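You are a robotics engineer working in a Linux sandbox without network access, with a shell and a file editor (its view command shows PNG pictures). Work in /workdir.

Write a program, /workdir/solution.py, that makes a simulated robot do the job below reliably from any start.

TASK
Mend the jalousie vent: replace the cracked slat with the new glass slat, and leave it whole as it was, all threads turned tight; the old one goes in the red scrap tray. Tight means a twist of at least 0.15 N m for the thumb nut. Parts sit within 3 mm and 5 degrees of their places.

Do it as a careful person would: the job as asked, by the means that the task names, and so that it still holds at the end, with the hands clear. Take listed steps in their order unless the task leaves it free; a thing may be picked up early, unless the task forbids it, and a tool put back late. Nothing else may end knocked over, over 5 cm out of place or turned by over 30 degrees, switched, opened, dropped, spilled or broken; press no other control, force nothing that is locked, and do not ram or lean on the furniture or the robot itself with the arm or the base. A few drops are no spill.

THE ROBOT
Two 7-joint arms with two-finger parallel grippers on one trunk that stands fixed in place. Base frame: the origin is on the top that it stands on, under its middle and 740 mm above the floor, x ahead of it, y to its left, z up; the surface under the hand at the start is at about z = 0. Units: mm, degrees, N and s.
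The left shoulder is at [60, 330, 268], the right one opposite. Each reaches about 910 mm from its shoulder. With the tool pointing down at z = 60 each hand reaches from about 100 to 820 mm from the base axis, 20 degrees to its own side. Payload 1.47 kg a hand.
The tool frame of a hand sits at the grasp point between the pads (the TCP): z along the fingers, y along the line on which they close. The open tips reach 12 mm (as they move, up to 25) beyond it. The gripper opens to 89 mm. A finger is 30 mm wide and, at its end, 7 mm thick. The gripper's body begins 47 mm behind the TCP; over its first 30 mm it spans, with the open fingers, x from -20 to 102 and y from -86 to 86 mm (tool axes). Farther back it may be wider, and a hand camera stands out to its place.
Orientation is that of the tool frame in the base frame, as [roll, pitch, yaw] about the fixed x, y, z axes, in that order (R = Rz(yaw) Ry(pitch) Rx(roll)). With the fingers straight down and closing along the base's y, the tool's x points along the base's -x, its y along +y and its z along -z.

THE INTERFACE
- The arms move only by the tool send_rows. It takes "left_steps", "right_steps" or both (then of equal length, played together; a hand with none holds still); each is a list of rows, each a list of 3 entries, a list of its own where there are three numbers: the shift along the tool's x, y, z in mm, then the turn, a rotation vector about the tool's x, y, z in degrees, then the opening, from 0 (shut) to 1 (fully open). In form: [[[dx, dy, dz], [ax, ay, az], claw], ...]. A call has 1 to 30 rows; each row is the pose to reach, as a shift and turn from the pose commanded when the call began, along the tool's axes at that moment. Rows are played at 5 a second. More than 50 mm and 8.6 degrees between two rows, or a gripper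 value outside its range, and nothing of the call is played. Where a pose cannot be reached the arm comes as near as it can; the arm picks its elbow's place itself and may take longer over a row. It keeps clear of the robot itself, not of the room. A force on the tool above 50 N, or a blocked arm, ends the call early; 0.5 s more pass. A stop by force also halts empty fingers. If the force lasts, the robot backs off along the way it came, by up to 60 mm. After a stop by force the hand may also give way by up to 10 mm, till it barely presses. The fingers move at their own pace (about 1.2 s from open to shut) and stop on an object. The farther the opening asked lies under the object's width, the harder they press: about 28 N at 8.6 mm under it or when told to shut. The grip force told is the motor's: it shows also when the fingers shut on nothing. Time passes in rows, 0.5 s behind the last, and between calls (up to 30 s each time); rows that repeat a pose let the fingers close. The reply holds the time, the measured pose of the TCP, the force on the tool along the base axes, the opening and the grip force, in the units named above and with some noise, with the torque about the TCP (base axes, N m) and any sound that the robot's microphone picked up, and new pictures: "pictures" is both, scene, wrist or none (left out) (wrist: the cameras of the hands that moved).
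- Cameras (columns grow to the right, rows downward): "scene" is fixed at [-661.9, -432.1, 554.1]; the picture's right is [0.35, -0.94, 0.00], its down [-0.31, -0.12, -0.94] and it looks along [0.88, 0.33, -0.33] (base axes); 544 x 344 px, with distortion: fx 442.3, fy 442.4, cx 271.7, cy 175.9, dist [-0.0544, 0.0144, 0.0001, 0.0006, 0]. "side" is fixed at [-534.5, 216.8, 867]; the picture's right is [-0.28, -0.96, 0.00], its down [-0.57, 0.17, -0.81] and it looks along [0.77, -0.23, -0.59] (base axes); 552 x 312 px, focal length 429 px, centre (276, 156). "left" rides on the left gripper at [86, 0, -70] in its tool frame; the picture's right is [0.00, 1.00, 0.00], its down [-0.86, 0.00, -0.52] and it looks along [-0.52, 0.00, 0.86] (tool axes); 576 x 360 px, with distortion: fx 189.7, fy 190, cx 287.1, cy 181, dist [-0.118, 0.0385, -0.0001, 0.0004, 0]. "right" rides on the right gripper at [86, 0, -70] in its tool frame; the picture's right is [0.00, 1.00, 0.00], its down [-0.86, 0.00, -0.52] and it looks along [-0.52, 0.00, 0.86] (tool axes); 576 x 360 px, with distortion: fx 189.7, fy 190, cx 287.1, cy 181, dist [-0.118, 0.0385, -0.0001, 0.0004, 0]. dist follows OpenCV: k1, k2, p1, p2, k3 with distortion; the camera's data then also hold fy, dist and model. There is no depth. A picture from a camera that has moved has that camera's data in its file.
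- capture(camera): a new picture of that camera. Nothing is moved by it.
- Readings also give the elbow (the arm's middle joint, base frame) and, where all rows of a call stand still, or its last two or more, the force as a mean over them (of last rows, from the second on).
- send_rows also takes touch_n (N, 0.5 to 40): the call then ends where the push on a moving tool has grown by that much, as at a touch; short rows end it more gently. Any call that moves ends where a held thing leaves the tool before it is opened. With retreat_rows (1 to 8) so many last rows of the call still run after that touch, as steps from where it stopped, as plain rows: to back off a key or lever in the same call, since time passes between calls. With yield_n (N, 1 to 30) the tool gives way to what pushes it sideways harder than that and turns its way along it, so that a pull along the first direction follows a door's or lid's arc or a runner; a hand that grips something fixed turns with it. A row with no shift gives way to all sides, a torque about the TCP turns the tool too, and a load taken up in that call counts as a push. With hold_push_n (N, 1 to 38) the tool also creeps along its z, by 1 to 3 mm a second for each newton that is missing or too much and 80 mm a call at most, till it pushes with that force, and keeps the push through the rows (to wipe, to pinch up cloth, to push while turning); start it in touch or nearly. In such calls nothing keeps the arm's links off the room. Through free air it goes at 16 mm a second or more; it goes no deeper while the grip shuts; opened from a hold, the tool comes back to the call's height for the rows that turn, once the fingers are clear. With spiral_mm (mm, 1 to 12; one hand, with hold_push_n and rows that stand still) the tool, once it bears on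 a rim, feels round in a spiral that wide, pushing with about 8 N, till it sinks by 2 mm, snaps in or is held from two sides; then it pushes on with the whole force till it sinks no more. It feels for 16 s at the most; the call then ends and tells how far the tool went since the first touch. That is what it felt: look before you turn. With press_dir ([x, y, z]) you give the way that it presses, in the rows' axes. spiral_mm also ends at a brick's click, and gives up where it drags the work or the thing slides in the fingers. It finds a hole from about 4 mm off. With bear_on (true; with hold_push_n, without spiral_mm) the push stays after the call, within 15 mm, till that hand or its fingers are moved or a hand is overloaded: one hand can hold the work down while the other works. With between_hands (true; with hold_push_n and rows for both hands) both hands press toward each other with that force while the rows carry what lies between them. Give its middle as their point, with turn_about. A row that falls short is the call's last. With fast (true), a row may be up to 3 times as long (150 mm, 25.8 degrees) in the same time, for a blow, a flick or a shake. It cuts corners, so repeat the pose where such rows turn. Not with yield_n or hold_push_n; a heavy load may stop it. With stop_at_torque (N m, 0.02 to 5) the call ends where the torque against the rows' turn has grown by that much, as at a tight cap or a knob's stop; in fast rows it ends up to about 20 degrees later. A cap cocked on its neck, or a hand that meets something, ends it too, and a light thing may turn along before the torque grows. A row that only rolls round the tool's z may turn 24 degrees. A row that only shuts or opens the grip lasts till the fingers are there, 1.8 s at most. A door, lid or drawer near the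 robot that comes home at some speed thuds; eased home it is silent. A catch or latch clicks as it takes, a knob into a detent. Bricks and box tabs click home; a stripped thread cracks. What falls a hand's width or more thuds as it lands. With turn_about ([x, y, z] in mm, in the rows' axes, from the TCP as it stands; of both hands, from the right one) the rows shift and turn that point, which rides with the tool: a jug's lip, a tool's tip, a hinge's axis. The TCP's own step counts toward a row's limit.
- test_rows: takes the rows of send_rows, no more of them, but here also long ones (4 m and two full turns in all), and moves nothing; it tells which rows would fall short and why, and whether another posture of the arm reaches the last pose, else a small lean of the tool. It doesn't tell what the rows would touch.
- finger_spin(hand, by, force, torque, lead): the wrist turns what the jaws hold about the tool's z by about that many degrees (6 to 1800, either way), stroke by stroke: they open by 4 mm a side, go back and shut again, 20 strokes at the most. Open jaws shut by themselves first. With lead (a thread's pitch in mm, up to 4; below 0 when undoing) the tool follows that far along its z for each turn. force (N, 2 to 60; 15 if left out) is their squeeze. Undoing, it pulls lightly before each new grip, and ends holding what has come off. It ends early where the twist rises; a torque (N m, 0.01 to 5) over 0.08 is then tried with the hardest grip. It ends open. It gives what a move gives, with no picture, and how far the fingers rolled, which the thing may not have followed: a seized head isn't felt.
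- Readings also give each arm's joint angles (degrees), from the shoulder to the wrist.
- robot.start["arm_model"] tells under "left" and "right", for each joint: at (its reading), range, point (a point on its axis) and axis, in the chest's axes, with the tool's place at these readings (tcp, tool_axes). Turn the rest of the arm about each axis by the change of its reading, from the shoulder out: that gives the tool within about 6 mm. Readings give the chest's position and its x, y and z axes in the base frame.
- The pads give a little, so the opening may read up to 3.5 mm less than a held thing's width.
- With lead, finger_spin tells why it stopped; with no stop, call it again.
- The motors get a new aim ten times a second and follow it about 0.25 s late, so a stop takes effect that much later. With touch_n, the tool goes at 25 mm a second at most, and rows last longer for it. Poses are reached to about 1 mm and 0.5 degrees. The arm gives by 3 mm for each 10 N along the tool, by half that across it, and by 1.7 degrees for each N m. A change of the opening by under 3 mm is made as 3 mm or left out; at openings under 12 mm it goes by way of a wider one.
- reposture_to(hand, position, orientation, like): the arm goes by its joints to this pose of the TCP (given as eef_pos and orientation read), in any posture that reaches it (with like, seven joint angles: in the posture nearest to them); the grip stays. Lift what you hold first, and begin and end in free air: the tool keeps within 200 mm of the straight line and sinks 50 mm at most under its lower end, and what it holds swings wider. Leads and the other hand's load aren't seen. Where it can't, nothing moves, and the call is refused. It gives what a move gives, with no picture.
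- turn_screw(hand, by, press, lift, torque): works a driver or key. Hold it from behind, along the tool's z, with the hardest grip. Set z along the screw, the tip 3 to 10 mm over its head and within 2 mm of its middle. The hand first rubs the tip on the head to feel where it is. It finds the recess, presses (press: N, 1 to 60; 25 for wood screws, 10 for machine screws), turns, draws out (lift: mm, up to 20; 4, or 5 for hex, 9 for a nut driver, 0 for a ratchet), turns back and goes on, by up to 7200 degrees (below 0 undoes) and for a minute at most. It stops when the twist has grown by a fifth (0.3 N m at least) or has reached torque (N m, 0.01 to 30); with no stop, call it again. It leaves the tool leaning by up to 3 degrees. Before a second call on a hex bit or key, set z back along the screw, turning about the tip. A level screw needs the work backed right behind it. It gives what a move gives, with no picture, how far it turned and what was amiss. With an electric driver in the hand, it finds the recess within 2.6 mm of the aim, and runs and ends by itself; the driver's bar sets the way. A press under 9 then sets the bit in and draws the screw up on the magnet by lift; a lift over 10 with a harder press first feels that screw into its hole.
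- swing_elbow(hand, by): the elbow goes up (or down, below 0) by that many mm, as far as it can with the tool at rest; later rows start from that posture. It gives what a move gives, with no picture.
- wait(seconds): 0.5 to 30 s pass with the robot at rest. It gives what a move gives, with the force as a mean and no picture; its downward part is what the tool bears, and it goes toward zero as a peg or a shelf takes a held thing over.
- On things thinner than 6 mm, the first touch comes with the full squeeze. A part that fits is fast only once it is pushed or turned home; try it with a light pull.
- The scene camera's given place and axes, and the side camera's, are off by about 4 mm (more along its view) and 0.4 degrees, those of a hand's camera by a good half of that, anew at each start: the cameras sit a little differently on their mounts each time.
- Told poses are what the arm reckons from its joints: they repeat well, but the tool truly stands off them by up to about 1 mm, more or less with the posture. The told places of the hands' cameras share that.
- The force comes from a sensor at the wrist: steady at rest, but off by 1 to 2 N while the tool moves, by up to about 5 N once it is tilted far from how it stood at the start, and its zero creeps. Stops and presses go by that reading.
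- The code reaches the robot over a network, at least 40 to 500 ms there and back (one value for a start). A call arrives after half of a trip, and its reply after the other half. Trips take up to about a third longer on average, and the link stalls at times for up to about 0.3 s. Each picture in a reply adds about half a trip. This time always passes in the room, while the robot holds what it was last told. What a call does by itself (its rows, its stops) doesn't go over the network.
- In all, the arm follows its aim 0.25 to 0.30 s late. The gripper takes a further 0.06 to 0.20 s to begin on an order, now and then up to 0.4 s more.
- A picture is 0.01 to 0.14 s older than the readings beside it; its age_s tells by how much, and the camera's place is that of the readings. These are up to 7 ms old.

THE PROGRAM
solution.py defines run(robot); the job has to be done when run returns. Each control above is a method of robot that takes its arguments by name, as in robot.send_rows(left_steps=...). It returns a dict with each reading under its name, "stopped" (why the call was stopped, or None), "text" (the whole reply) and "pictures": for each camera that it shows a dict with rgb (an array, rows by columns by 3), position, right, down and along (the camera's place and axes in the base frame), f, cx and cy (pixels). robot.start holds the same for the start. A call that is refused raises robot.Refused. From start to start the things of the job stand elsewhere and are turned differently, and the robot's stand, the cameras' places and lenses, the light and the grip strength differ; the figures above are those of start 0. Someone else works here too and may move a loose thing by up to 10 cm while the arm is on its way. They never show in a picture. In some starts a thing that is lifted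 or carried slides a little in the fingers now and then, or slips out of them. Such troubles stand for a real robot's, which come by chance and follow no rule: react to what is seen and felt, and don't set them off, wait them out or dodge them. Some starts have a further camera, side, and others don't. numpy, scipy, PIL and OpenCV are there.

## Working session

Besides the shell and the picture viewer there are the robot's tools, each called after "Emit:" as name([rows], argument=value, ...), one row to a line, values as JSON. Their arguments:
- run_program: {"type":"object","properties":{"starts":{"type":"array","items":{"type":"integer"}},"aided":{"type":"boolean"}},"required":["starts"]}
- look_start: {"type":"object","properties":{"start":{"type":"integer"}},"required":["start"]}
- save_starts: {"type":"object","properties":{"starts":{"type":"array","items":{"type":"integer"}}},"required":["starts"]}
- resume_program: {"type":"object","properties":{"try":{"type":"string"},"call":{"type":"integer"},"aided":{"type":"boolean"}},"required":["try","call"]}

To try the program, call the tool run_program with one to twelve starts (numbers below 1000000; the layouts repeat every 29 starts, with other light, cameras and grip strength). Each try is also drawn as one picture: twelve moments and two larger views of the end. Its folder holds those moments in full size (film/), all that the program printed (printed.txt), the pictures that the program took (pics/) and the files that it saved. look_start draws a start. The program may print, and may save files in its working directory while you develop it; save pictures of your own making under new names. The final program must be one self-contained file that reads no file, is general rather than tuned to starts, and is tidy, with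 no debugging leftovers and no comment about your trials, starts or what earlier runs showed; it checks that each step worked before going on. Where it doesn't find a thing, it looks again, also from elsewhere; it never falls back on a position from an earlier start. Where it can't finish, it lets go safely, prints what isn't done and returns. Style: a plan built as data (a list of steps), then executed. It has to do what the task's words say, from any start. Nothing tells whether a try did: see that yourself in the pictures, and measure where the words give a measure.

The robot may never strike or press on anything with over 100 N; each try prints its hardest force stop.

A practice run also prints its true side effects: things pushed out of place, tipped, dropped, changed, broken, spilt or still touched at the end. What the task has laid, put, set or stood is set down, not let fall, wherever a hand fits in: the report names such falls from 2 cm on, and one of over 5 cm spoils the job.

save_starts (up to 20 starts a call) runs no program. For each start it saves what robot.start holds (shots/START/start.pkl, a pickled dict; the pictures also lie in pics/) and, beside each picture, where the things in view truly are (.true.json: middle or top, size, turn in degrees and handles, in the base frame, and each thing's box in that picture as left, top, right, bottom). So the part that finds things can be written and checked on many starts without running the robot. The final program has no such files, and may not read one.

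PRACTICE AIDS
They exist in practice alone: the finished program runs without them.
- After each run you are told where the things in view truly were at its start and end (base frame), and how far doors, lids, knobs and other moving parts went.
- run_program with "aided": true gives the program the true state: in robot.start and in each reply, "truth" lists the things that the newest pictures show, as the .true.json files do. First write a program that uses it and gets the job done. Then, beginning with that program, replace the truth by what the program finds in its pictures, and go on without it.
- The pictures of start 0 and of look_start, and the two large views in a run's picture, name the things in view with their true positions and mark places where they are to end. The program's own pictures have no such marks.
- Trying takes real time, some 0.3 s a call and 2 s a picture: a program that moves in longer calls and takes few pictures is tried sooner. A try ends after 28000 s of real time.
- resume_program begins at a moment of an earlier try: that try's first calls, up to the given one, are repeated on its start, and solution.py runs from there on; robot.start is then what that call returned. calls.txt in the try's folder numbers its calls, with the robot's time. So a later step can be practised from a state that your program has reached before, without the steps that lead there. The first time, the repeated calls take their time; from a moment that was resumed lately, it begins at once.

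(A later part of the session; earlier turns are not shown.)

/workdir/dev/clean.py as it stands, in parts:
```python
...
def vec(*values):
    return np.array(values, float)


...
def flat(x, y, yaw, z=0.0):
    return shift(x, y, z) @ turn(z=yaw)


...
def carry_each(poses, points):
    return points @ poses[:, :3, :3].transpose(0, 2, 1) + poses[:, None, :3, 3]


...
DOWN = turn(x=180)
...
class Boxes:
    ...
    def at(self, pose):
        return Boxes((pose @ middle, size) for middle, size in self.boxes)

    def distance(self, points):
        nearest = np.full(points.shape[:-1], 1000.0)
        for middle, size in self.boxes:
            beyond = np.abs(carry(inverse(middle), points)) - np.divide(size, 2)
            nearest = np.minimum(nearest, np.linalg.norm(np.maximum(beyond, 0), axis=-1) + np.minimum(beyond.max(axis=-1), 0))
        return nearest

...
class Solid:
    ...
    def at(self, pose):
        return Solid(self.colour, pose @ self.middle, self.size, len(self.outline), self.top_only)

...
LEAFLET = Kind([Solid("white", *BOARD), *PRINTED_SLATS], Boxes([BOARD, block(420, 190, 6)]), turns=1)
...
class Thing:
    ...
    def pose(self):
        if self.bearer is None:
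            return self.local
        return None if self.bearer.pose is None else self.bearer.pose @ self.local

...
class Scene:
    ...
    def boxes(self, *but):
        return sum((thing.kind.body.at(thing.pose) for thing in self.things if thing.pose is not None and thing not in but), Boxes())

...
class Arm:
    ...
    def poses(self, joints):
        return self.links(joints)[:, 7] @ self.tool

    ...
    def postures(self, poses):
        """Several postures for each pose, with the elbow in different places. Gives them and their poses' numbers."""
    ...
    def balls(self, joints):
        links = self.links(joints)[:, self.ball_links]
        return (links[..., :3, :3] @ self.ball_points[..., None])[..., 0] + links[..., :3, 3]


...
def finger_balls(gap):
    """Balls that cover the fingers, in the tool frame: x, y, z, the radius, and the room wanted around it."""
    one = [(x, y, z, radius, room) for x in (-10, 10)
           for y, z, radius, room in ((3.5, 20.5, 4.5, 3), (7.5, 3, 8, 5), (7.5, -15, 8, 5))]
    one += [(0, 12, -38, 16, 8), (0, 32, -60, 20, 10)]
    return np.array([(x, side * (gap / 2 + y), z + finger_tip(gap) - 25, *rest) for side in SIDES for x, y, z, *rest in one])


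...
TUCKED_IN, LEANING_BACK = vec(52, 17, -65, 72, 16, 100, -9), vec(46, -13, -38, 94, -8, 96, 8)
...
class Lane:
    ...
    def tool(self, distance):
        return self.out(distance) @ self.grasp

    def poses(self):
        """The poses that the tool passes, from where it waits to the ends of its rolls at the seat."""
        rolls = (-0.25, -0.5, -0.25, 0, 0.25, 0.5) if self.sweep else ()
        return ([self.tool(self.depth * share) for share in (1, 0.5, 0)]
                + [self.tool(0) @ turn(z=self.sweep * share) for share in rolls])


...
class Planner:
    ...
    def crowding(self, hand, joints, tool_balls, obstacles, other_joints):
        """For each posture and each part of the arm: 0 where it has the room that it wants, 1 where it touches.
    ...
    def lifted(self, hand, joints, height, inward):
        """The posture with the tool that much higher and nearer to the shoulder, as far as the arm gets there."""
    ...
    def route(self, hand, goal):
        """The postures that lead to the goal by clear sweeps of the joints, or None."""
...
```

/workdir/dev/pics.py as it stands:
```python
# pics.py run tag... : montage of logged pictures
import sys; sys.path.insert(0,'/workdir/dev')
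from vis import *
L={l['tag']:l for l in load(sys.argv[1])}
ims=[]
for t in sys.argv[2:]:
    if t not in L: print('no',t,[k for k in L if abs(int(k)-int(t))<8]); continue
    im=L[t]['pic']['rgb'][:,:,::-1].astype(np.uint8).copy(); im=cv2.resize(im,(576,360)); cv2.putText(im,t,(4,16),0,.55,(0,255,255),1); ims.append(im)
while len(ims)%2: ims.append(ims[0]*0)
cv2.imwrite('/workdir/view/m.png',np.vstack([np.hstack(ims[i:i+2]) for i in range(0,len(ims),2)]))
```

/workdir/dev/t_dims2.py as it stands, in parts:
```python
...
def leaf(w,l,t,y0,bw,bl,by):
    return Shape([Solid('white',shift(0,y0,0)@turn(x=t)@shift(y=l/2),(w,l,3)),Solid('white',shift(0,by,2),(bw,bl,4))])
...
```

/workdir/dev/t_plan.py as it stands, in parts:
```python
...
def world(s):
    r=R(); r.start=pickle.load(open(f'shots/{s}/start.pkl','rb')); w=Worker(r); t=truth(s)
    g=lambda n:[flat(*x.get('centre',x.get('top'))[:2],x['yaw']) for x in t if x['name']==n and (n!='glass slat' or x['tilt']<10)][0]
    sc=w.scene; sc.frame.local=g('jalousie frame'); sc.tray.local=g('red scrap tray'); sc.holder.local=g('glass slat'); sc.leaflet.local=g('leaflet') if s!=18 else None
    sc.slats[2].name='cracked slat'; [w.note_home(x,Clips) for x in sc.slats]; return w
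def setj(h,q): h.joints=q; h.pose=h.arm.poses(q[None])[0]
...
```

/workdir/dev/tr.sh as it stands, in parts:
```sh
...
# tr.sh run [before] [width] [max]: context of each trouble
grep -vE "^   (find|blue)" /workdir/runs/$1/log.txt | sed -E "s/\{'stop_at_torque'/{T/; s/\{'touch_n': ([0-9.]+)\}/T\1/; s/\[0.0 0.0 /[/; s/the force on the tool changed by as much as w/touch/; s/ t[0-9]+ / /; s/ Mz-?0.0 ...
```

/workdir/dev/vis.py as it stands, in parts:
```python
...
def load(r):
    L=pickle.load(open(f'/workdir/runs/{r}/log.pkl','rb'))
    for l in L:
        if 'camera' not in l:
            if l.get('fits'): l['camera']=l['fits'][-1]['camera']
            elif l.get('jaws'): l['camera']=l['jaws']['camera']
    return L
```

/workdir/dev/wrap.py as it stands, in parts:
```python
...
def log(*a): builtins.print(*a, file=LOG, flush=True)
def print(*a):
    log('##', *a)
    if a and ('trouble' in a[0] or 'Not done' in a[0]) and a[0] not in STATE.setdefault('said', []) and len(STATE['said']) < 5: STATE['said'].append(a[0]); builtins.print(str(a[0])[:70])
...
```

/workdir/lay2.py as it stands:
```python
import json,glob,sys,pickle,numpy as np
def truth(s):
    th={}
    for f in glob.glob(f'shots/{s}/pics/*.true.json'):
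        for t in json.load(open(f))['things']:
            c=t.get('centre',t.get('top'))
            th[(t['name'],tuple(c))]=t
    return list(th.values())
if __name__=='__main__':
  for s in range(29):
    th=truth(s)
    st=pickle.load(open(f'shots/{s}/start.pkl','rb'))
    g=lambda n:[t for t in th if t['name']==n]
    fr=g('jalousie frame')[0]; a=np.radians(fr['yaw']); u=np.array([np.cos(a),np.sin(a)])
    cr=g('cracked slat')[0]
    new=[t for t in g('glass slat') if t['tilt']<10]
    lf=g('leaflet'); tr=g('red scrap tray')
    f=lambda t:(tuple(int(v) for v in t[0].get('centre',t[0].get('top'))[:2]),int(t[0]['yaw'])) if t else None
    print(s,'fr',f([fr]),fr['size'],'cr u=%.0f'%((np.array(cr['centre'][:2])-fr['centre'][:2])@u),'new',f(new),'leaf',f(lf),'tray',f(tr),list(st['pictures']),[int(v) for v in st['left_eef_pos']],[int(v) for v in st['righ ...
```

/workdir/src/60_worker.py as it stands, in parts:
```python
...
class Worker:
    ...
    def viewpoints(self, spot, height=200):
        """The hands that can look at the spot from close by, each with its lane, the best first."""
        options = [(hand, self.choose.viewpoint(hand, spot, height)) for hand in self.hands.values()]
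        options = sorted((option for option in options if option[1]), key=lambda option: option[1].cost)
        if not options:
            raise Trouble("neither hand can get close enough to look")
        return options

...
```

Emit:
run_program(starts=[88,89,90,91,92,94,95,97], aided=true)

```text
start 88: the program ran to its end; ended at 1262 s after 644 calls; force stops 0; side effects: none; picture: runs/019_start88/film.png
truly, at the start (base frame, mm): jalousie frame middle [491.0, -16.0, 53.0], turned -10.0 degrees; glass slat middle [411.0, -2.0, 44.0], turned -10.0 degrees; glass slat middle [465.0, -11.0, 44.0], turned -10.0 degrees; glass slat middle [205.0, -60.0, 48.0], turned 34.0 degrees; glass slat middle [574.0, -30.0, 44.0], turned -10.0 degrees; keeper bar middle [491.0, -16.0, 87.0], turned -10.0 degrees; thumb nut middle [348.0, 9.0, 100.0], turned -10.0 degrees; thumb nut middle [634.0, -41.0, 100.0], turned -10.0 degrees; cracked slat middle [520.0, -21.0, 44.0], turned -10.0 degrees; red scrap tray top [890.0, 70.0, 4.0], turned 30.0 degrees; leaflet middle [551.0, 236.0, 133.0], turned 3.0 degrees; slat holder middle [205.0, -60.0, 17.0], turned 34.0 degrees
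truly, at the end (base frame, mm): jalousie frame middle [491.0, -16.0, 53.0], turned -10.0 degrees; glass slat middle [411.0, -1.0, 44.0], turned -10.0 degrees; glass slat middle [465.0, -10.0, 44.0], turned -10.0 degrees; glass slat middle [519.0, -22.0, 44.0], turned 170.0 degrees; glass slat middle [574.0, -30.0, 44.0], turned -10.0 degrees; keeper bar middle [491.0, -15.0, 86.0], turned -10.0 degrees; thumb nut middle [348.0, 9.0, 100.0], turned -174.0 degrees; thumb nut middle [633.0, -41.0, 100.0], turned -12.0 degrees; cracked slat middle [888.0, 71.0, 7.0], turned 36.0 degrees; red scrap tray top [885.0, 68.0, 4.0], turned 32.0 degrees; leaflet middle [551.0, 236.0, 133.0], turned 3.0 degrees
  trouble: the second nut slipped out of the fingers
  trouble: the cracked slat slipped out of the fingers
  trouble: the right hand doesn't get round the cracked slat
  trouble: the right hand has missed the cracked slat

start 89: the program ran to its end; ended at 1533 s after 575 calls; force stops 0; side effects: none; picture: runs/019_start89/film.png
truly, at the start (base frame, mm): jalousie frame middle [437.0, -142.0, 53.0], turned -39.0 degrees; glass slat middle [374.0, -91.0, 44.0], turned -39.0 degrees; glass slat middle [417.0, -126.0, 44.0], turned -39.0 degrees; glass slat middle [223.0, -28.0, 48.0], turned -35.0 degrees; glass slat middle [503.0, -195.0, 44.0], turned -39.0 degrees; keeper bar middle [437.0, -142.0, 87.0], turned -39.0 degrees; thumb nut middle [324.0, -51.0, 100.0], turned -39.0 degrees; thumb nut middle [550.0, -233.0, 100.0], turned -39.0 degrees; cracked slat middle [460.0, -160.0, 44.0], turned -39.0 degrees; red scrap tray top [759.0, -334.0, 4.0], turned -39.0 degrees; leaflet middle [625.0, 40.0, 133.0], turned -38.0 degrees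; slat holder middle [223.0, -28.0, 17.0], turned -35.0 degrees
truly, at the end (base frame, mm): jalousie frame middle [437.0, -142.0, 53.0], turned -39.0 degrees; glass slat middle [374.0, -91.0, 44.0], turned -39.0 degrees; glass slat middle [417.0, -126.0, 44.0], turned -39.0 degrees; glass slat middle [471.0, -170.0, 24.0], turned -39.0 degrees; glass slat middle [310.0, -301.0, 3.0], turned -128.0 degrees; keeper bar middle [255.0, 159.0, 6.0], turned 21.0 degrees; thumb nut middle [208.0, -188.0, 8.0], turned 104.0 degrees; thumb nut middle [525.0, -367.0, 8.0], turned 139.0 degrees; cracked slat middle [763.0, -338.0, 7.0], turned -39.0 degrees; red scrap tray top [759.0, -334.0, 4.0], turned -39.0 degrees
  trouble: the new slat slipped out of the fingers
  trouble: neither hand can take the new slat
Not done: fit the new slat; put the slat 4 back; put the keeper bar ba

start 90: the program ran to its end; ended at 1182 s after 603 calls; force stops 2, the hardest at 113 N; side effects: none; picture: runs/019_start90/film.png
truly, at the start (base frame, mm): jalousie frame middle [305.0, -164.0, 53.0], turned -60.0 degrees; glass slat middle [264.0, -94.0, 44.0], turned -60.0 degrees; glass slat middle [292.0, -142.0, 44.0], turned -60.0 degrees; glass slat middle [150.0, 34.0, 48.0], turned -42.0 degrees; glass slat middle [347.0, -237.0, 44.0], turned -60.0 degrees; keeper bar middle [305.0, -164.0, 87.0], turned -60.0 degrees; thumb nut middle [232.0, -38.0, 100.0], turned -60.0 degrees; thumb nut middle [377.0, -290.0, 100.0], turned -60.0 degrees; cracked slat middle [319.0, -189.0, 44.0], turned -60.0 degrees; red scrap tray top [572.0, -539.0, 4.0], turned -79.0 degrees; leaflet middle [553.0, -61.0, 133.0], turned -45.0 degrees; slat holder middle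 [150.0, 34.0, 17.0], turned -42.0 degrees; scrap tray middle [572.0, -539.0, 18.0], turned -79.0 degrees
truly, at the end (base frame, mm): jalousie frame middle [305.0, -164.0, 53.0], turned -60.0 degrees; glass slat middle [264.0, -94.0, 44.0], turned -60.0 degrees; glass slat middle [291.0, -142.0, 44.0], turned -60.0 degrees; glass slat middle [150.0, 34.0, 48.0], turned -42.0 degrees; glass slat middle [346.0, -238.0, 44.0], turned -60.0 degrees; keeper bar middle [260.0, 158.0, 6.0], turned 2.0 degrees; thumb nut middle [74.0, -123.0, 8.0], turned -177.0 degrees; thumb nut middle [204.0, -290.0, 8.0], turned 180.0 degrees; cracked slat middle [374.0, 222.0, 3.0], turned -179.0 degrees; red scrap tray top [572.0, -539.0, 4.0], turned -79.0 degrees
  trouble: the left hand stopped (left hand): the force on the tool pa
  trouble: the keeper bar slipped out of the fingers
  trouble: the cracked slat slipped out of the fingers
  trouble: the right hand has missed the cracked slat
  trouble: the left hand stopped (left hand): the force on the tool pa

start 91: the program ran to its end; ended at 370 s after 221 calls; force stops 0; side effects: none; picture: runs/019_start91/film.png
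truly, at the start (base frame, mm): jalousie frame middle [554.0, -101.0, 53.0], turned -8.0 degrees; glass slat middle [474.0, -89.0, 44.0], turned -8.0 degrees; glass slat middle [529.0, -97.0, 44.0], turned -8.0 degrees; glass slat middle [246.0, -72.0, 48.0], turned -5.0 degrees; glass slat middle [638.0, -113.0, 44.0], turned -8.0 degrees; keeper bar middle [554.0, -101.0, 87.0], turned -8.0 degrees; thumb nut middle [411.0, -80.0, 100.0], turned -8.0 degrees; thumb nut middle [698.0, -121.0, 100.0], turned -8.0 degrees; cracked slat middle [583.0, -105.0, 44.0], turned -8.0 degrees; red scrap tray top [871.0, 157.0, 4.0], turned 6.0 degrees; leaflet middle [446.0, 296.0, 133.0], turned -5.0 degrees; slat holder middle [246.0, -72.0, 17.0], turned -5.0 degrees
truly, at the end (base frame, mm): 
  trouble: the second nut slipped out of the fingers
  trouble: the second nut has to be taken anew
Not done: undo the second thumb nut; take the keeper bar off; lay the

start 92: the program ran to its end; ended at 1208 s after 593 calls; force stops 0; side effects: none; picture: runs/019_start92/film.png
truly, at the start (base frame, mm): jalousie frame middle [419.0, -171.0, 53.0], turned -56.0 degrees; glass slat middle [374.0, -104.0, 44.0], turned -56.0 degrees; glass slat middle [404.0, -149.0, 44.0], turned -56.0 degrees; glass slat middle [121.0, 81.0, 48.0], turned 28.0 degrees; glass slat middle [466.0, -240.0, 44.0], turned -56.0 degrees; keeper bar middle [419.0, -171.0, 87.0], turned -56.0 degrees; thumb nut middle [338.0, -50.0, 100.0], turned -56.0 degrees; thumb nut middle [500.0, -291.0, 100.0], turned -56.0 degrees; cracked slat middle [435.0, -195.0, 44.0], turned -56.0 degrees; red scrap tray top [797.0, -93.0, 4.0], turned -28.0 degrees; leaflet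 middle [480.0, 189.0, 133.0], turned 12.0 degrees; slat holder middle [121.0, 81.0, 17.0], turned 28.0 degrees; scrap tray middle [797.0, -93.0, 18.0], turned -28.0 degrees
truly, at the end (base frame, mm): jalousie frame middle [417.0, -172.0, 53.0], turned -55.0 degrees; glass slat middle [371.0, -106.0, 44.0], turned -55.0 degrees; glass slat middle [402.0, -151.0, 44.0], turned -55.0 degrees; glass slat middle [117.0, 76.0, 48.0], turned 24.0 degrees; glass slat middle [465.0, -241.0, 44.0], turned -55.0 degrees; keeper bar middle [236.0, -223.0, 6.0], turned -56.0 degrees; thumb nut middle [184.0, 68.0, 8.0], turned -116.0 degrees; thumb nut middle [568.0, -69.0, 8.0], turned -144.0 degrees; cracked slat middle [494.0, 20.0, 3.0], turned -90.0 degrees; red scrap tray top [797.0, -93.0, 4.0], turned -28.0 degrees; leaflet middle [480.0, 189.0, 133.0], turned 12.0 degrees
  trouble: the left hand is caught
  trouble: something is in the way
  trouble: the cracked slat slipped out of the fingers
  trouble: the right hand has missed the cracked slat
Not done: lay the cracked slat in the scrap tray; fit the new slat; pu

start 94: the program ran to its end; ended at 1184 s after 563 calls; force stops 0; side effects: none; picture: runs/019_start94/film.png
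truly, at the start (base frame, mm): jalousie frame middle [489.0, -53.0, 53.0], turned -39.0 degrees; glass slat middle [426.0, -2.0, 44.0], turned -39.0 degrees; glass slat middle [469.0, -37.0, 44.0], turned -39.0 degrees; glass slat middle [173.0, -27.0, 48.0], turned -12.0 degrees; glass slat middle [554.0, -106.0, 44.0], turned -39.0 degrees; keeper bar middle [489.0, -53.0, 87.0], turned -39.0 degrees; thumb nut middle [376.0, 38.0, 100.0], turned -39.0 degrees; thumb nut middle [601.0, -145.0, 100.0], turned -39.0 degrees; cracked slat middle [511.0, -72.0, 44.0], turned -39.0 degrees; red scrap tray top [807.0, 186.0, 4.0], turned -17.0 degrees; leaflet middle [481.0, 331.0, 133.0], turned -1.0 degrees; slat holder middle [173.0, -27.0, 17.0], turned -12.0 degrees
truly, at the end (base frame, mm): jalousie frame middle [488.0, -53.0, 53.0], turned -39.0 degrees; glass slat middle [425.0, -2.0, 44.0], turned -39.0 degrees; glass slat middle [469.0, -36.0, 44.0], turned -39.0 degrees; glass slat middle [173.0, -27.0, 48.0], turned -12.0 degrees; glass slat middle [554.0, -106.0, 44.0], turned -39.0 degrees; keeper bar middle [189.0, 151.0, 6.0], turned 171.0 degrees; thumb nut middle [283.0, -117.0, 8.0], turned -159.0 degrees; thumb nut middle [583.0, 64.0, 8.0], turned 139.0 degrees; cracked slat middle [297.0, -242.0, 3.0], turned -159.0 degrees; red scrap tray top [807.0, 186.0, 4.0], turned -17.0 degrees; leaflet middle [481.0, 331.0, 133.0], turned -1.0 degrees
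  trouble: the cracked slat slipped out of the fingers
  trouble: the left hand stopped in row 1 (left hand): the held thing 
  trouble: the right hand has missed the cracked slat
Not done: lay the cracked slat in the scrap tray; fit the new slat; pu

start 95: the program ran to its end; ended at 1049 s after 648 calls; force stops 0; side effects: none; picture: runs/019_start95/film.png
truly, at the start (base frame, mm): jalousie frame middle [209.0, -184.0, 53.0], turned -70.0 degrees; glass slat middle [181.0, -108.0, 44.0], turned -70.0 degrees; glass slat middle [200.0, -160.0, 44.0], turned -70.0 degrees; glass slat middle [115.0, 123.0, 48.0], turned -32.0 degrees; glass slat middle [238.0, -263.0, 44.0], turned -70.0 degrees; keeper bar middle [209.0, -184.0, 87.0], turned -70.0 degrees; thumb nut middle [159.0, -48.0, 100.0], turned -70.0 degrees; thumb nut middle [259.0, -320.0, 100.0], turned -70.0 degrees; cracked slat middle [219.0, -211.0, 44.0], turned -70.0 degrees; red scrap tray top [470.0, -468.0, 4.0], turned -59.0 degrees; leaflet middle [521.0, -44.0, 133.0], turned -30.0 degrees; scrap tray middle [470.0, -468.0, 18.0], turned -59.0 degrees; slat holder middle [115.0, 123.0, 17.0], turned -32.0 degrees
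truly, at the end (base frame, mm): jalousie frame middle [208.0, -184.0, 53.0], turned -70.0 degrees; glass slat middle [180.0, -108.0, 44.0], turned -70.0 degrees; glass slat middle [403.0, -207.0, 3.0], turned 171.0 degrees; glass slat middle [549.0, -255.0, 3.0], turned 50.0 degrees; glass slat middle [237.0, -263.0, 44.0], turned -70.0 degrees; keeper bar middle [208.0, -184.0, 87.0], turned -70.0 degrees; thumb nut middle [197.0, -169.0, 8.0], turned 124.0 degrees; thumb nut middle [349.0, -131.0, 8.0], turned -99.0 degrees; cracked slat middle [475.0, -474.0, 7.0], turned -59.0 degrees; red scrap tray top [469.0, -464.0, 4.0], turned -58.0 degrees; scrap tray middle [469.0, -464.0, 18.0], turned -58.0 degrees; leaflet middle [522.0, -41.0, 133.0], turned -30.0 degrees
  trouble: the new slat slipped out of the fingers
  trouble: the first nut slipped out of the fingers
  trouble: the first nut can't be found
  trouble: neither hand can take the first nut
Not done: tighten the first thumb nut; put the new slat back; put the

start 97: the program ran to its end; ended at 959 s after 501 calls; force stops 0; side effects: none; picture: runs/019_start97/film.png
truly, at the start (base frame, mm): jalousie frame middle [439.0, -31.0, 53.0], turned -53.0 degrees; glass slat middle [390.0, 34.0, 44.0], turned -53.0 degrees; glass slat middle [423.0, -10.0, 44.0], turned -53.0 degrees; glass slat middle [166.0, -11.0, 48.0], turned -26.0 degrees; glass slat middle [489.0, -98.0, 44.0], turned -53.0 degrees; keeper bar middle [439.0, -31.0, 87.0], turned -53.0 degrees; thumb nut middle [352.0, 85.0, 100.0], turned -53.0 degrees; thumb nut middle [526.0, -147.0, 100.0], turned -53.0 degrees; cracked slat middle [456.0, -54.0, 44.0], turned -53.0 degrees; red scrap tray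 top [735.0, 146.0, 4.0], turned 16.0 degrees; leaflet middle [377.0, 316.0, 133.0], turned -5.0 degrees; slat holder middle [166.0, -11.0, 17.0], turned -26.0 degrees
truly, at the end (base frame, mm): jalousie frame middle [438.0, -32.0, 53.0], turned -53.0 degrees; glass slat middle [389.0, 33.0, 44.0], turned -53.0 degrees; glass slat middle [422.0, -11.0, 44.0], turned -53.0 degrees; glass slat middle [455.0, -55.0, 44.0], turned -53.0 degrees; glass slat middle [489.0, -99.0, 44.0], turned -53.0 degrees; keeper bar middle [439.0, -32.0, 86.0], turned -53.0 degrees; thumb nut middle [351.0, 84.0, 100.0], turned 159.0 degrees; thumb nut middle [525.0, -148.0, 100.0], turned 24.0 degrees; cracked slat middle [745.0, 150.0, 7.0], turned -164.0 degrees; red scrap tray top [735.0, 146.0, 4.0], turned 16.0 degrees; leaflet middle [377.0, 316.0, 133.0], turned -5.0 degrees
  trouble: the new slat slipped out of the fingers
  trouble: the right hand doesn't get round the new slat
  trouble: the first nut slipped out of the fingers
```

```bash
cd /workdir; grep -n -B7 -A3 "force on the tool pa" runs/019_start90/log.txt | grep -vE "find@|blue" | sed -E "s/\{'touch_n': ([0-9.]+)\}/T\1/" | cut -c1-170 | head -50
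```

```text
16-15 t28 r REPOSE dq10 -> [429.3 -76.9 199.9] F[0.2 0.1 0.1] Mz0.00 g88.8  
17-16 t29 r 4x[0.0 0.0 0.0][0 0 -72] -> [429.6 -76.4 199.7] F[0.3 0.0 0.2] Mz0.00 g88.8  
18-18 t32 r 7x[0.0 0.0 0.0][0 0 144] -> [429.6 -76.7 199.7] F[0.0 -0.1 0.2] Mz0.00 g88.8  
19-20 t34 r 4x[0.0 0.0 0.0][0 0 -72] -> [429.7 -76.7 199.6] F[0.0 -0.1 0.1] Mz-0.01 g88.8  
20-   follow@21 vent far d[-2.2 -3.9 -5.0 -0.3] s0.75 n609 f0.00 a0 err[-3.7 2.5 -0.5] tilt0/0
21-   measure@21 s0.75 n1659 f0.00 a0 err[-1.4 0.7 -0.2] tilt0/0 mount[2.09 -0.59 -7.47 -0.21 -0.18 -0.17]
22-22 t37 r REPOSE dq4 -> [562.6 -316.9 430.4] F[0.1 0.0 0.2] Mz0.00 g88.8  
23:23 t39 l REPOSE dq23 -> [496.5 -1.0 277.3] F[-0.5 -0.7 2.0] Mz-0.02 g89.1 STOP the force on the tool passed its limit at 113 
24:##   trouble: the left hand stopped (left hand): the force on the tool passed its limit at 113 N (the readings are from after the stop); the commanded pose is now the 
25-24 t42 l REPOSE dq4 -> [562.5 317.5 429.9] F[0.1 0.4 0.0] Mz-0.01 g88.8  
26-25 t44 r REPOSE dq10 -> [427.2 -78.4 200.3] F[-0.1 0.0 0.0] Mz0.01 g88.8  
27-26 t46 r 4x[0.0 0.0 0.0][0 0 -72] -> [427.5 -78.7 199.9] F[-0.2 -0.2 0.0] Mz0.00 g88.8  
--
556-569 REFUSED reposture_to it found no way there; nothing moved [91 -9 -37 141 5 17 65]
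557-570 t1101 l REPOSE dq4 -> [391.1 -55.5 196.8] F[0.5 0.0 -1.1] Mz-0.05 g74.8  
558-571 t1102 l REPOSE dq5 -> [352.0 -82.1 211.4] F[0.8 -0.1 -1.5] Mz-0.05 g74.8  
559-572 t1105 l REPOSE dq2 -> [162.3 -132.7 248.4] F[0.6 -0.7 -0.9] Mz-0.07 g74.8  
560-573 REFUSED reposture_to it found no way there; nothing moved [52 17 -65 72 16 100 -9]
561-574 t1107 l REPOSE dq2 -> [462.7 25.1 360.2] F[-0.1 -0.3 -1.0] Mz-0.01 g74.8  
562-575 t1109 l REPOSE dq3 -> [562.9 317.6 430.2] F[0.1 0.1 -1.3] Mz0.00 g74.8  
563:576 t1111 l REPOSE dq19 -> [426.3 227.4 161.0] F[0.4 0.3 -1.4] Mz0.01 g74.8 STOP the force on the tool passed its limit at 75  
564:##   trouble: the left hand stopped (left hand): the force on the tool passed its limit at 75 N (the readings are from after the stop); the commanded pose is now the 
565-   put cracked slat in Table cost5.1 seat[256.1 184.9 3.0 -0.3] tilt90 sweep0
566-577 t1113 l REPOSE dq2 -> [327.9 221.7 79.2] F[0.0 -0.5 1.8] Mz-0.06 g74.8  
567-   jaws@578 cracked slat d[15.2 7.1 -0.0 -0.0 -0.0 0.1] s0.09 n9 f0.62 a1865 err[-111.7 0.2 19.8 0.4] tilt90/90
```

```bash
cd /workdir && sed -n 1,15p runs/019_start90/log.txt | cut -c1-150; ls runs/019_start90/film | head -20; python3 dev/pics.py 019_start90 5 6 17 21 2>&1 | head
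```

```text
DROPS {('cracked slat', 'scrap tray'): ('travel', 0.14221059119663382), ('keeper bar', 'table'): ('lift', 25.263783280575378)}
## find the vent, the new slat and the scrap tray
1 t1 l 3x[0.0 0.0 -57.1] -> [384.1 -73.4 379.8] F[0.0 0.3 0.1] Mz0.00 g88.8  
2 t2 r 1x[0.0 0.0 -8.3] -> [344.7 -491.9 379.6] F[0.2 -0.2 0.1] Mz0.00 g88.8  
3 t5 l REPOSE dq4 -> [562.7 317.0 429.4] F[0.1 0.3 -0.1] Mz-0.01 g88.8  
4 t9 r REPOSE dq4 -> [563.0 -316.2 429.8] F[-0.1 -0.2 0.1] Mz0.00 g88.8  
9 t13 l 9x[-63.2 146.7 10.6][-5 29 20] -> [499.5 169.4 419.7] F[0.3 0.2 0.3] Mz-0.04 g88.8  
11 t15 l REPOSE dq4 -> [562.3 316.7 430.0] F[0.5 0.0 0.1] Mz0.00 g88.8  
12 t18 r 8x[-63.3 -146.0 10.2][5 29 -20] -> [499.6 -170.7 420.8] F[0.2 0.0 0.0] Mz0.00 g88.8  
14 t20 r REPOSE dq3 -> [562.6 -316.7 429.3] F[-0.1 0.1 0.1] Mz0.00 g88.8  
   find@13 vent [305.7 -161.6 0.0 -60.2] s0.48 n2155 err[0.7 2.4 -0.2] tilt0/0
   find@13 scrap tray [570.9 -536.1 0.0 101.0] s0.57 n459 
   find@13 leaflet [551.8 -61.4 0.0 -45.1] s0.33 n814 err[-1.2 -0.4 -0.1] tilt0/0
   find@13 slat holder [151.9 33.6 0.0 133.6] s0.48 n120 
## find the cracked slat
00_0s.png
01_57s.png
02_119s.png
03_187s.png
04_294s.png
05_433s.png
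06_605s.png
07_690s.png
08_782s.png
09_871s.png
10_1010s.png
11_1182s.png
```

View /workdir/view/m.png

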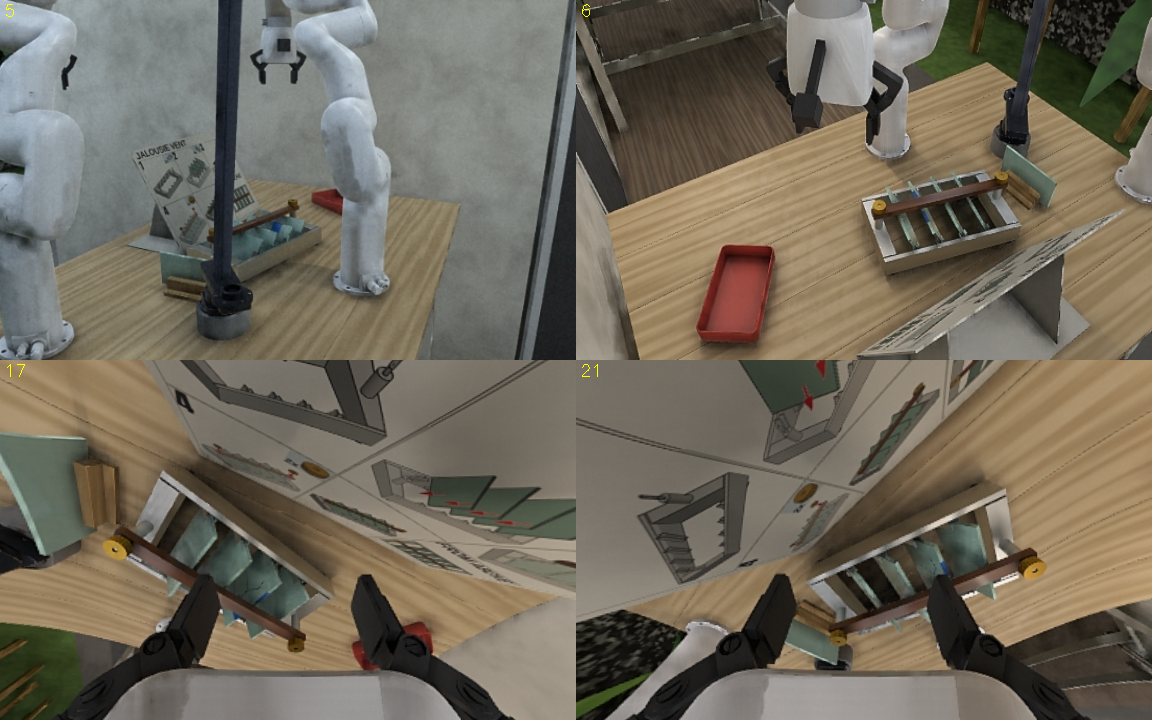

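```bash
cd /workdir && sed -n 20,30p runs/019_start90/calls.txt | cut -c1-260; cat > dev/t_r90.py <<'E'
exec(open('/workdir/dev/t_plan.py').read().split("def one")[0])
np.set_printoptions(precision=2)
w=world(3); sc=w.scene; sc.leaflet.local=flat(551.8,-61.4,-45.1); sc.frame.local=flat(305.7,-161.6,-60.2)
for h in w.hands.values(): setj(h,TUCKED_IN.copy()); print(h.name,h.pose[:3,3])
for hand,lane in w.viewpoints(sc.frame.pose[:3,3]):
    r=w.planner.route(hand,lane.joints); print(hand.name,lane.cost,lane.tool(0)[:3,3],[np.round(q) for q in r])
    if hand.name=='left':
        J=np.linspace(hand.joints,r[0],15); balls=finger_balls(89); C=w.planner.crowding(hand,J,balls*(1,1,1,1,2),sc.boxes(),TUCKED_IN)
        T=hand.arm.poses(J); P=np.concatenate([hand.arm.balls(J),carry_each(T,balls[:,:3])],1); R=np.r_[hand.arm.ball_radii,balls[:,3]]
        D=sc.leaflet.kind.body.at(sc.leaflet.pose).distance(P)-R
        for k in range(15): print(np.round(T[k,:3,3]),'c%.2f'%C[k,:-1].max(),'leaf %.0f ball %d'%(D[k].min(),D[k].argmin()))
E
python3 dev/t_r90.py
```

```text
20 34.3 s send_rows
21 34.5 s capture
22 37.5 s reposture_to
23 39.3 s reposture_to
24 42.6 s reposture_to
25 44.8 s reposture_to
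26 46.4 s send_rows
27 46.5 s capture
28 49.0 s send_rows
29 49.2 s capture
30 51.0 s send_rows
left [562.52 316.82 429.69]
right [ 562.67 -316.4   429.81]
left 8.396004498184922e-10 [ 305.7 -161.6  200. ] [array([ 63.,  17.,   0., 101.,  -0.,  63.,  33.])]
[563. 317. 430.] c0.00 leaf 236 ball 35
[569. 282. 410.] c0.00 leaf 207 ball 35
[572. 246. 391.] c0.00 leaf 176 ball 35
[571. 209. 372.] c0.00 leaf 143 ball 35
[566. 171. 354.] c0.00 leaf 108 ball 35
[558. 132. 335.] c0.00 leaf 74 ball 35
[545.  94. 317.] c0.00 leaf 44 ball 35
[529.  56. 300.] c0.00 leaf 34 ball 38
[508.  19. 283.] c0.00 leaf 13 ball 27
[483. -17. 267.] c0.00 leaf 17 ball 30
[455. -51. 252.] c0.00 leaf 47 ball 30
[423. -83. 238.] c0.00 leaf 79 ball 30
[ 387. -112.  224.] c0.00 leaf 111 ball 30
[ 348. -139.  212.] c0.00 leaf 145 ball 30
[ 306. -162.  200.] c0.00 leaf 179 ball 30
right 0.7500000005222326 [429.44 -76.82 200.  ] [array([ 34.,  -2.,  -0., 124.,   0.,  58.,  34.])]
```

```bash
cd /workdir; cat > dev/t_moved.py <<'E'
import pickle,sys,os,numpy as np
n=0
for r in sorted(x for x in os.listdir('/workdir/runs') if x.startswith(tuple(sys.argv[1:])) and os.path.exists('/workdir/runs/%s/log.pkl'%x)):
    last={}; n+=1
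    for l in pickle.load(open(f'/workdir/runs/{r}/log.pkl','rb')):
        for t in l['truth'] or []:
            if t['name'] in('leaflet','red scrap tray','jalousie frame','slat holder'):
                c=np.array(t.get('centre',t.get('top'))[:2]); p=last.get(t['name'])
                if p and np.linalg.norm(c-p[0])>12: print(r,t['name'],p[1],'->',l['tag'],np.round(c-p[0]),round(t['yaw']-p[2]))
                last[t['name']]=(c,l['tag'],t['yaw'])
print(n,'runs')
E
python3 dev/t_moved.py 010 011 015 017 018 019; for r in 90 92 94 88; do echo == $r; grep -E "trouble" runs/019_start$r/log.txt | cut -c15-80 | sort | uniq -c | sort -rn | head -4; done
```

```text
017_start59 leaflet 126 -> 131 [ 0. 16.] 2
017_start59 leaflet 131 -> 137 [-6. 33.] 3
017_start59 leaflet 153 -> 159 [ 5. 16.] -3
017_start62 leaflet 204 -> 223 [12. 23.] 6
017_start66 leaflet 405 -> 411 [-27. -48.] 2
018_start67 leaflet 85 -> 89 [ 9. 10.] 0
019_start90 leaflet 553 -> 578 [71. 90.] -29
38 runs
== 90
     13 the right hand has missed the cracked slat
      2 the left hand stopped (left hand): the force on the tool passed it
      1 the keeper bar slipped out of the fingers
      1 the cracked slat slipped out of the fingers
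== 92
     11 the right hand has missed the cracked slat
      4 the cracked slat slipped out of the fingers
      2 something is in the way
      1 the left hand is caught
== 94
     12 the right hand has missed the cracked slat
      1 the left hand stopped in row 1 (left hand): the held thing left th
      1 the cracked slat slipped out of the fingers
== 88
      5 the right hand has missed the cracked slat
      2 the right hand doesn't get round the cracked slat
      2 the cracked slat slipped out of the fingers
      1 the second nut slipped out of the fingers
```

```bash
cd /workdir && grep -m2 -B13 "has missed the cracked" runs/019_start94/log.txt | sed -E "s/\{'touch_n': ([0-9.]+)\}/T\1/; s/ Mz-?0.0[0-9]//; s/ t[0-9]+ / /" | cut -c1-140 | tail -22
```

```text
266 r 1x[-0.1 -0.2 0.5] -> [423.3 48.4 183.9] F[0.4 -1.7 2.3] Mz0.12 g18.0  
267 r 1x[-0.1 0.0 -0.3] -> [423.2 48.1 183.9] F[0.7 -1.9 2.0] Mz0.16 g18.0  
268 r 1x[0.0 0.0 0.0] -> [423.2 48.1 184.7] F[0.6 -1.7 2.3] Mz0.14 g0.0  
269 r 1x[0.0 0.0 0.0] -> [423.2 48.1 184.6] F[0.5 -1.8 2.1] Mz0.13 g18.0  
270 r 10x[0.0 0.0 -50.0] -> [411.2 10.7 215.8] F[0.4 -1.9 2.1] Mz0.13 g18.0  
271 r REPOSE dq5 -> [562.6 -317.0 429.9] F[0.1 -0.4 -0.4] g18.0  
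##   trouble: the right hand has missed the cracked slat
--
279 r 2x[0.5 -6.0 -0.3][-1 -0 2] -> [413.2 12.0 220.5] F[0.5 -1.6 2.1] Mz0.13 g18.0  
280 r 1x[-0.3 -0.2 -0.2] -> [412.2 12.3 221.6] F[0.5 -1.7 2.0] Mz0.13 g18.0  
281 r 1x[0.2 0.6 0.3] -> [413.1 12.0 220.2] F[0.7 -1.7 2.1] Mz0.15 g18.0  
282 r 1x[-0.1 -0.2 -0.2] -> [413.0 11.9 220.1] F[0.5 -1.8 2.2] Mz0.13 g18.0  
283 r 17x[-0.1 -0.4 49.6] T5-> [423.1 48.5 188.9] F[0.3 -1.7 2.2] Mz0.11 g18.0  
284 r 1x[0.7 0.0 0.4] -> [424.2 49.2 189.8] F[0.2 -1.9 2.3] Mz0.11 g18.0  
285 r 1x[-0.4 0.7 0.2] -> [423.7 48.7 188.9] F[0.7 -1.5 2.0] Mz0.16 g18.0  
286 r 1x[0.1 0.0 0.1] -> [423.8 48.5 188.8] F[0.3 -1.6 1.9] Mz0.12 g18.0  
287 r 1x[0.0 -0.1 0.1] -> [424.4 49.3 188.8] F[0.6 -1.5 2.2] Mz0.14 g18.0  
288 r 1x[0.0 0.0 0.0] -> [424.3 49.4 188.8] F[0.6 -1.4 2.3] Mz0.14 g0.0  
289 r 1x[0.0 0.0 0.0] -> [424.3 49.4 188.7] F[0.7 -1.8 2.1] Mz0.16 g18.0  
290 r 11x[-0.0 0.0 -50.0] -> [413.5 12.1 219.9] F[0.8 -1.6 2.3] Mz0.17 g18.0  
291 r REPOSE dq3 -> [562.4 -316.2 430.0] F[0.0 -0.5 -0.5] g18.0  
##   trouble: the right hand has missed the cracked slat
```

```bash
cd /workdir && f(){ awk -v a=$2 -v b=$3 '$1+0>=a && $1+0<=b && $2~/^t/' runs/$1/log.txt | sed -E "s/\{'touch_n': ([0-9.]+)\}/T\1/; s/ Mz-?0.0[0-9]//; s/ t[0-9]+ / /" | cut -c1-85; }; for a in "017_start59 126 137" "017_start66 405 411" "018_start67 85 89"; do echo == $a; f $a; done; python3 - <<'E'
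import pickle,numpy as np
for r,tag in (('017_start59',126),('017_start66',405),('018_start67',85)):
    for l in pickle.load(open(f'/workdir/runs/{r}/log.pkl','rb')):
        if int(l['tag'])==tag: print(r,[(t['centre'],t['yaw']) for t in l['truth'] if t['name']=='leaflet'],[np.round(t[1][:2,3]) for t in l.get('things') or l['fits'][0]['things'] if t[0]=='leaflet' and t[1] is not None])
E
```

```text
== 017_start59 126 137
127 l 1x[1.8 0.1 0.7][0 -1 0] -> [640.8 140.4 87.0] F[0.0 -0.1 -0.8] g28.1  
128 l 13x[1.5 0.0 50.6] T6-> [640.6 140.1 56.8] F[-0.3 0.1 -0.9] g28.1 STOP the force
129 l 8x[-0.7 -0.2 -30.2] T7-> [641.8 140.9 87.3] F[0.1 0.1 -0.7] g28.1  
130 l REPOSE dq4 -> [615.4 174.5 88.8] F[-0.1 -0.5 -0.2] g28.1  
132 l 1x[0.5 0.2 0.2] -> [614.1 173.8 88.1] F[0.0 -0.6 -0.4] g28.1  
133 l 13x[0.4 -0.8 51.6][-0 -0 -1] T6-> [615.6 173.9 36.0] F[0.3 -1.2 -0.1] g28.1  
134 l 12x[0.2 0.4 17.5] T3.0-> [615.3 173.6 28.9] F[0.1 -0.6 0.4] g28.1 STOP the forc
135 l 1x[0.0 0.0 0.0] -> [615.4 173.6 29.0] F[0.4 -0.5 0.1] g44.9  
136 l 15x[-1.0 0.1 -59.1] T7-> [615.7 174.0 88.4] F[-0.1 0.1 -0.3] g45.2  
== 017_start66 405 411
406 r REPOSE dq1 -> [183.1 19.0 295.7] F[0.4 -0.4 0.2] g45.6  
407 r REPOSE dq2 -> [325.9 -137.3 134.1] F[0.6 0.0 0.9] Mz-0.10 g45.6  
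408 r REPOSE dq3 -> [472.1 -325.1 429.7] F[0.6 -0.1 0.0] g45.6  
409 l REPOSE dq1 -> [348.4 -132.0 237.7] F[-0.2 -0.1 0.3] g45.2  
410 l REPOSE dq1 -> [349.0 -131.5 87.9] F[-0.8 -0.1 0.3] g45.2  
== 018_start67 85 89
86 l REPOSE dq4 -> [563.4 315.8 430.1] F[0.0 0.3 0.1] g45.2  
87 r 1x[0.0 0.0 0.0] -> [562.5 -316.7 429.6] F[0.0 -0.3 0.1] g45.2  
88 r REPOSE dq6 -> [506.0 -273.2 169.7] F[0.1 0.0 -0.2] g45.2  
017_start59 [([551.0, 236.0, 133.0], 3.0)] []
017_start66 [([521.0, -44.0, 133.0], -30.0)] [array([523., -48.])]
018_start67 [([551.0, 15.0, 133.0], -44.0)] [array([552.,  15.])]
```

```bash
cd /workdir && cat > dev/t_r67.py <<'E'
exec(open('/workdir/dev/t_plan.py').read().split("def one")[0])
np.set_printoptions(precision=0)
L={l['tag']:l for l in pickle.load(open('runs/018_start67/log.pkl','rb'))}
w=world(9); sc=w.scene; leaf=LEAFLET.body.at(flat(551,15,-44))
def path(h,a,b,gap=45):
    hand=w.hands[h]; J=np.linspace(a,b,60); balls=finger_balls(gap); T=hand.arm.poses(J)
    P=np.concatenate([hand.arm.balls(J),carry_each(T,balls[:,:3])],1); D=leaf.distance(P)-np.r_[hand.arm.ball_radii,balls[:,3]]
    k,i=np.unravel_index(D.argmin(),D.shape); print(h,'min %.0f ball %d at'%(D.min(),i),P[k,i],'tool',T[k,:3,3])
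path('left',vec(*L['85']['read']['left_joint angles']),TUCKED_IN)
path('right',TUCKED_IN,vec(*L['89']['read']['right_joint angles']))
L={l['tag']:l for l in pickle.load(open('runs/017_start66/log.pkl','rb'))}; leaf=LEAFLET.body.at(flat(521,-44,-30))
hand=w.hands['right']; q=hand.arm.postures((flat(325.9,-137.3,0,134.1)@DOWN)[None])
print(L['405']['read']['right_eef_pos'],L['411']['read']['right_joint angles'],L['411']['read']['left_joint angles'])
path('left',TUCKED_IN,w.planner.lifted(w.hands['left'],vec(*L['411']['read']['left_joint angles']),150,0))
E
python3 dev/t_r67.py
```

```text
left min 2 ball 30 at [582.  53. 264.] tool [565.  27. 277.]
right min 172 ball 30 at [ 519. -248.  151.] tool [ 506. -273.  170.]
[159.9, -47.3, 176.0] [43.3, -12.5, -35.8, 94.0, -7.4, 96.0, 7.3] [56.6, 24.0, 1.5, 109.6, -0.9, 46.5, 49.1]
left min 3 ball 30 at [503.  30. 268.] tool [491.   4. 287.]
```

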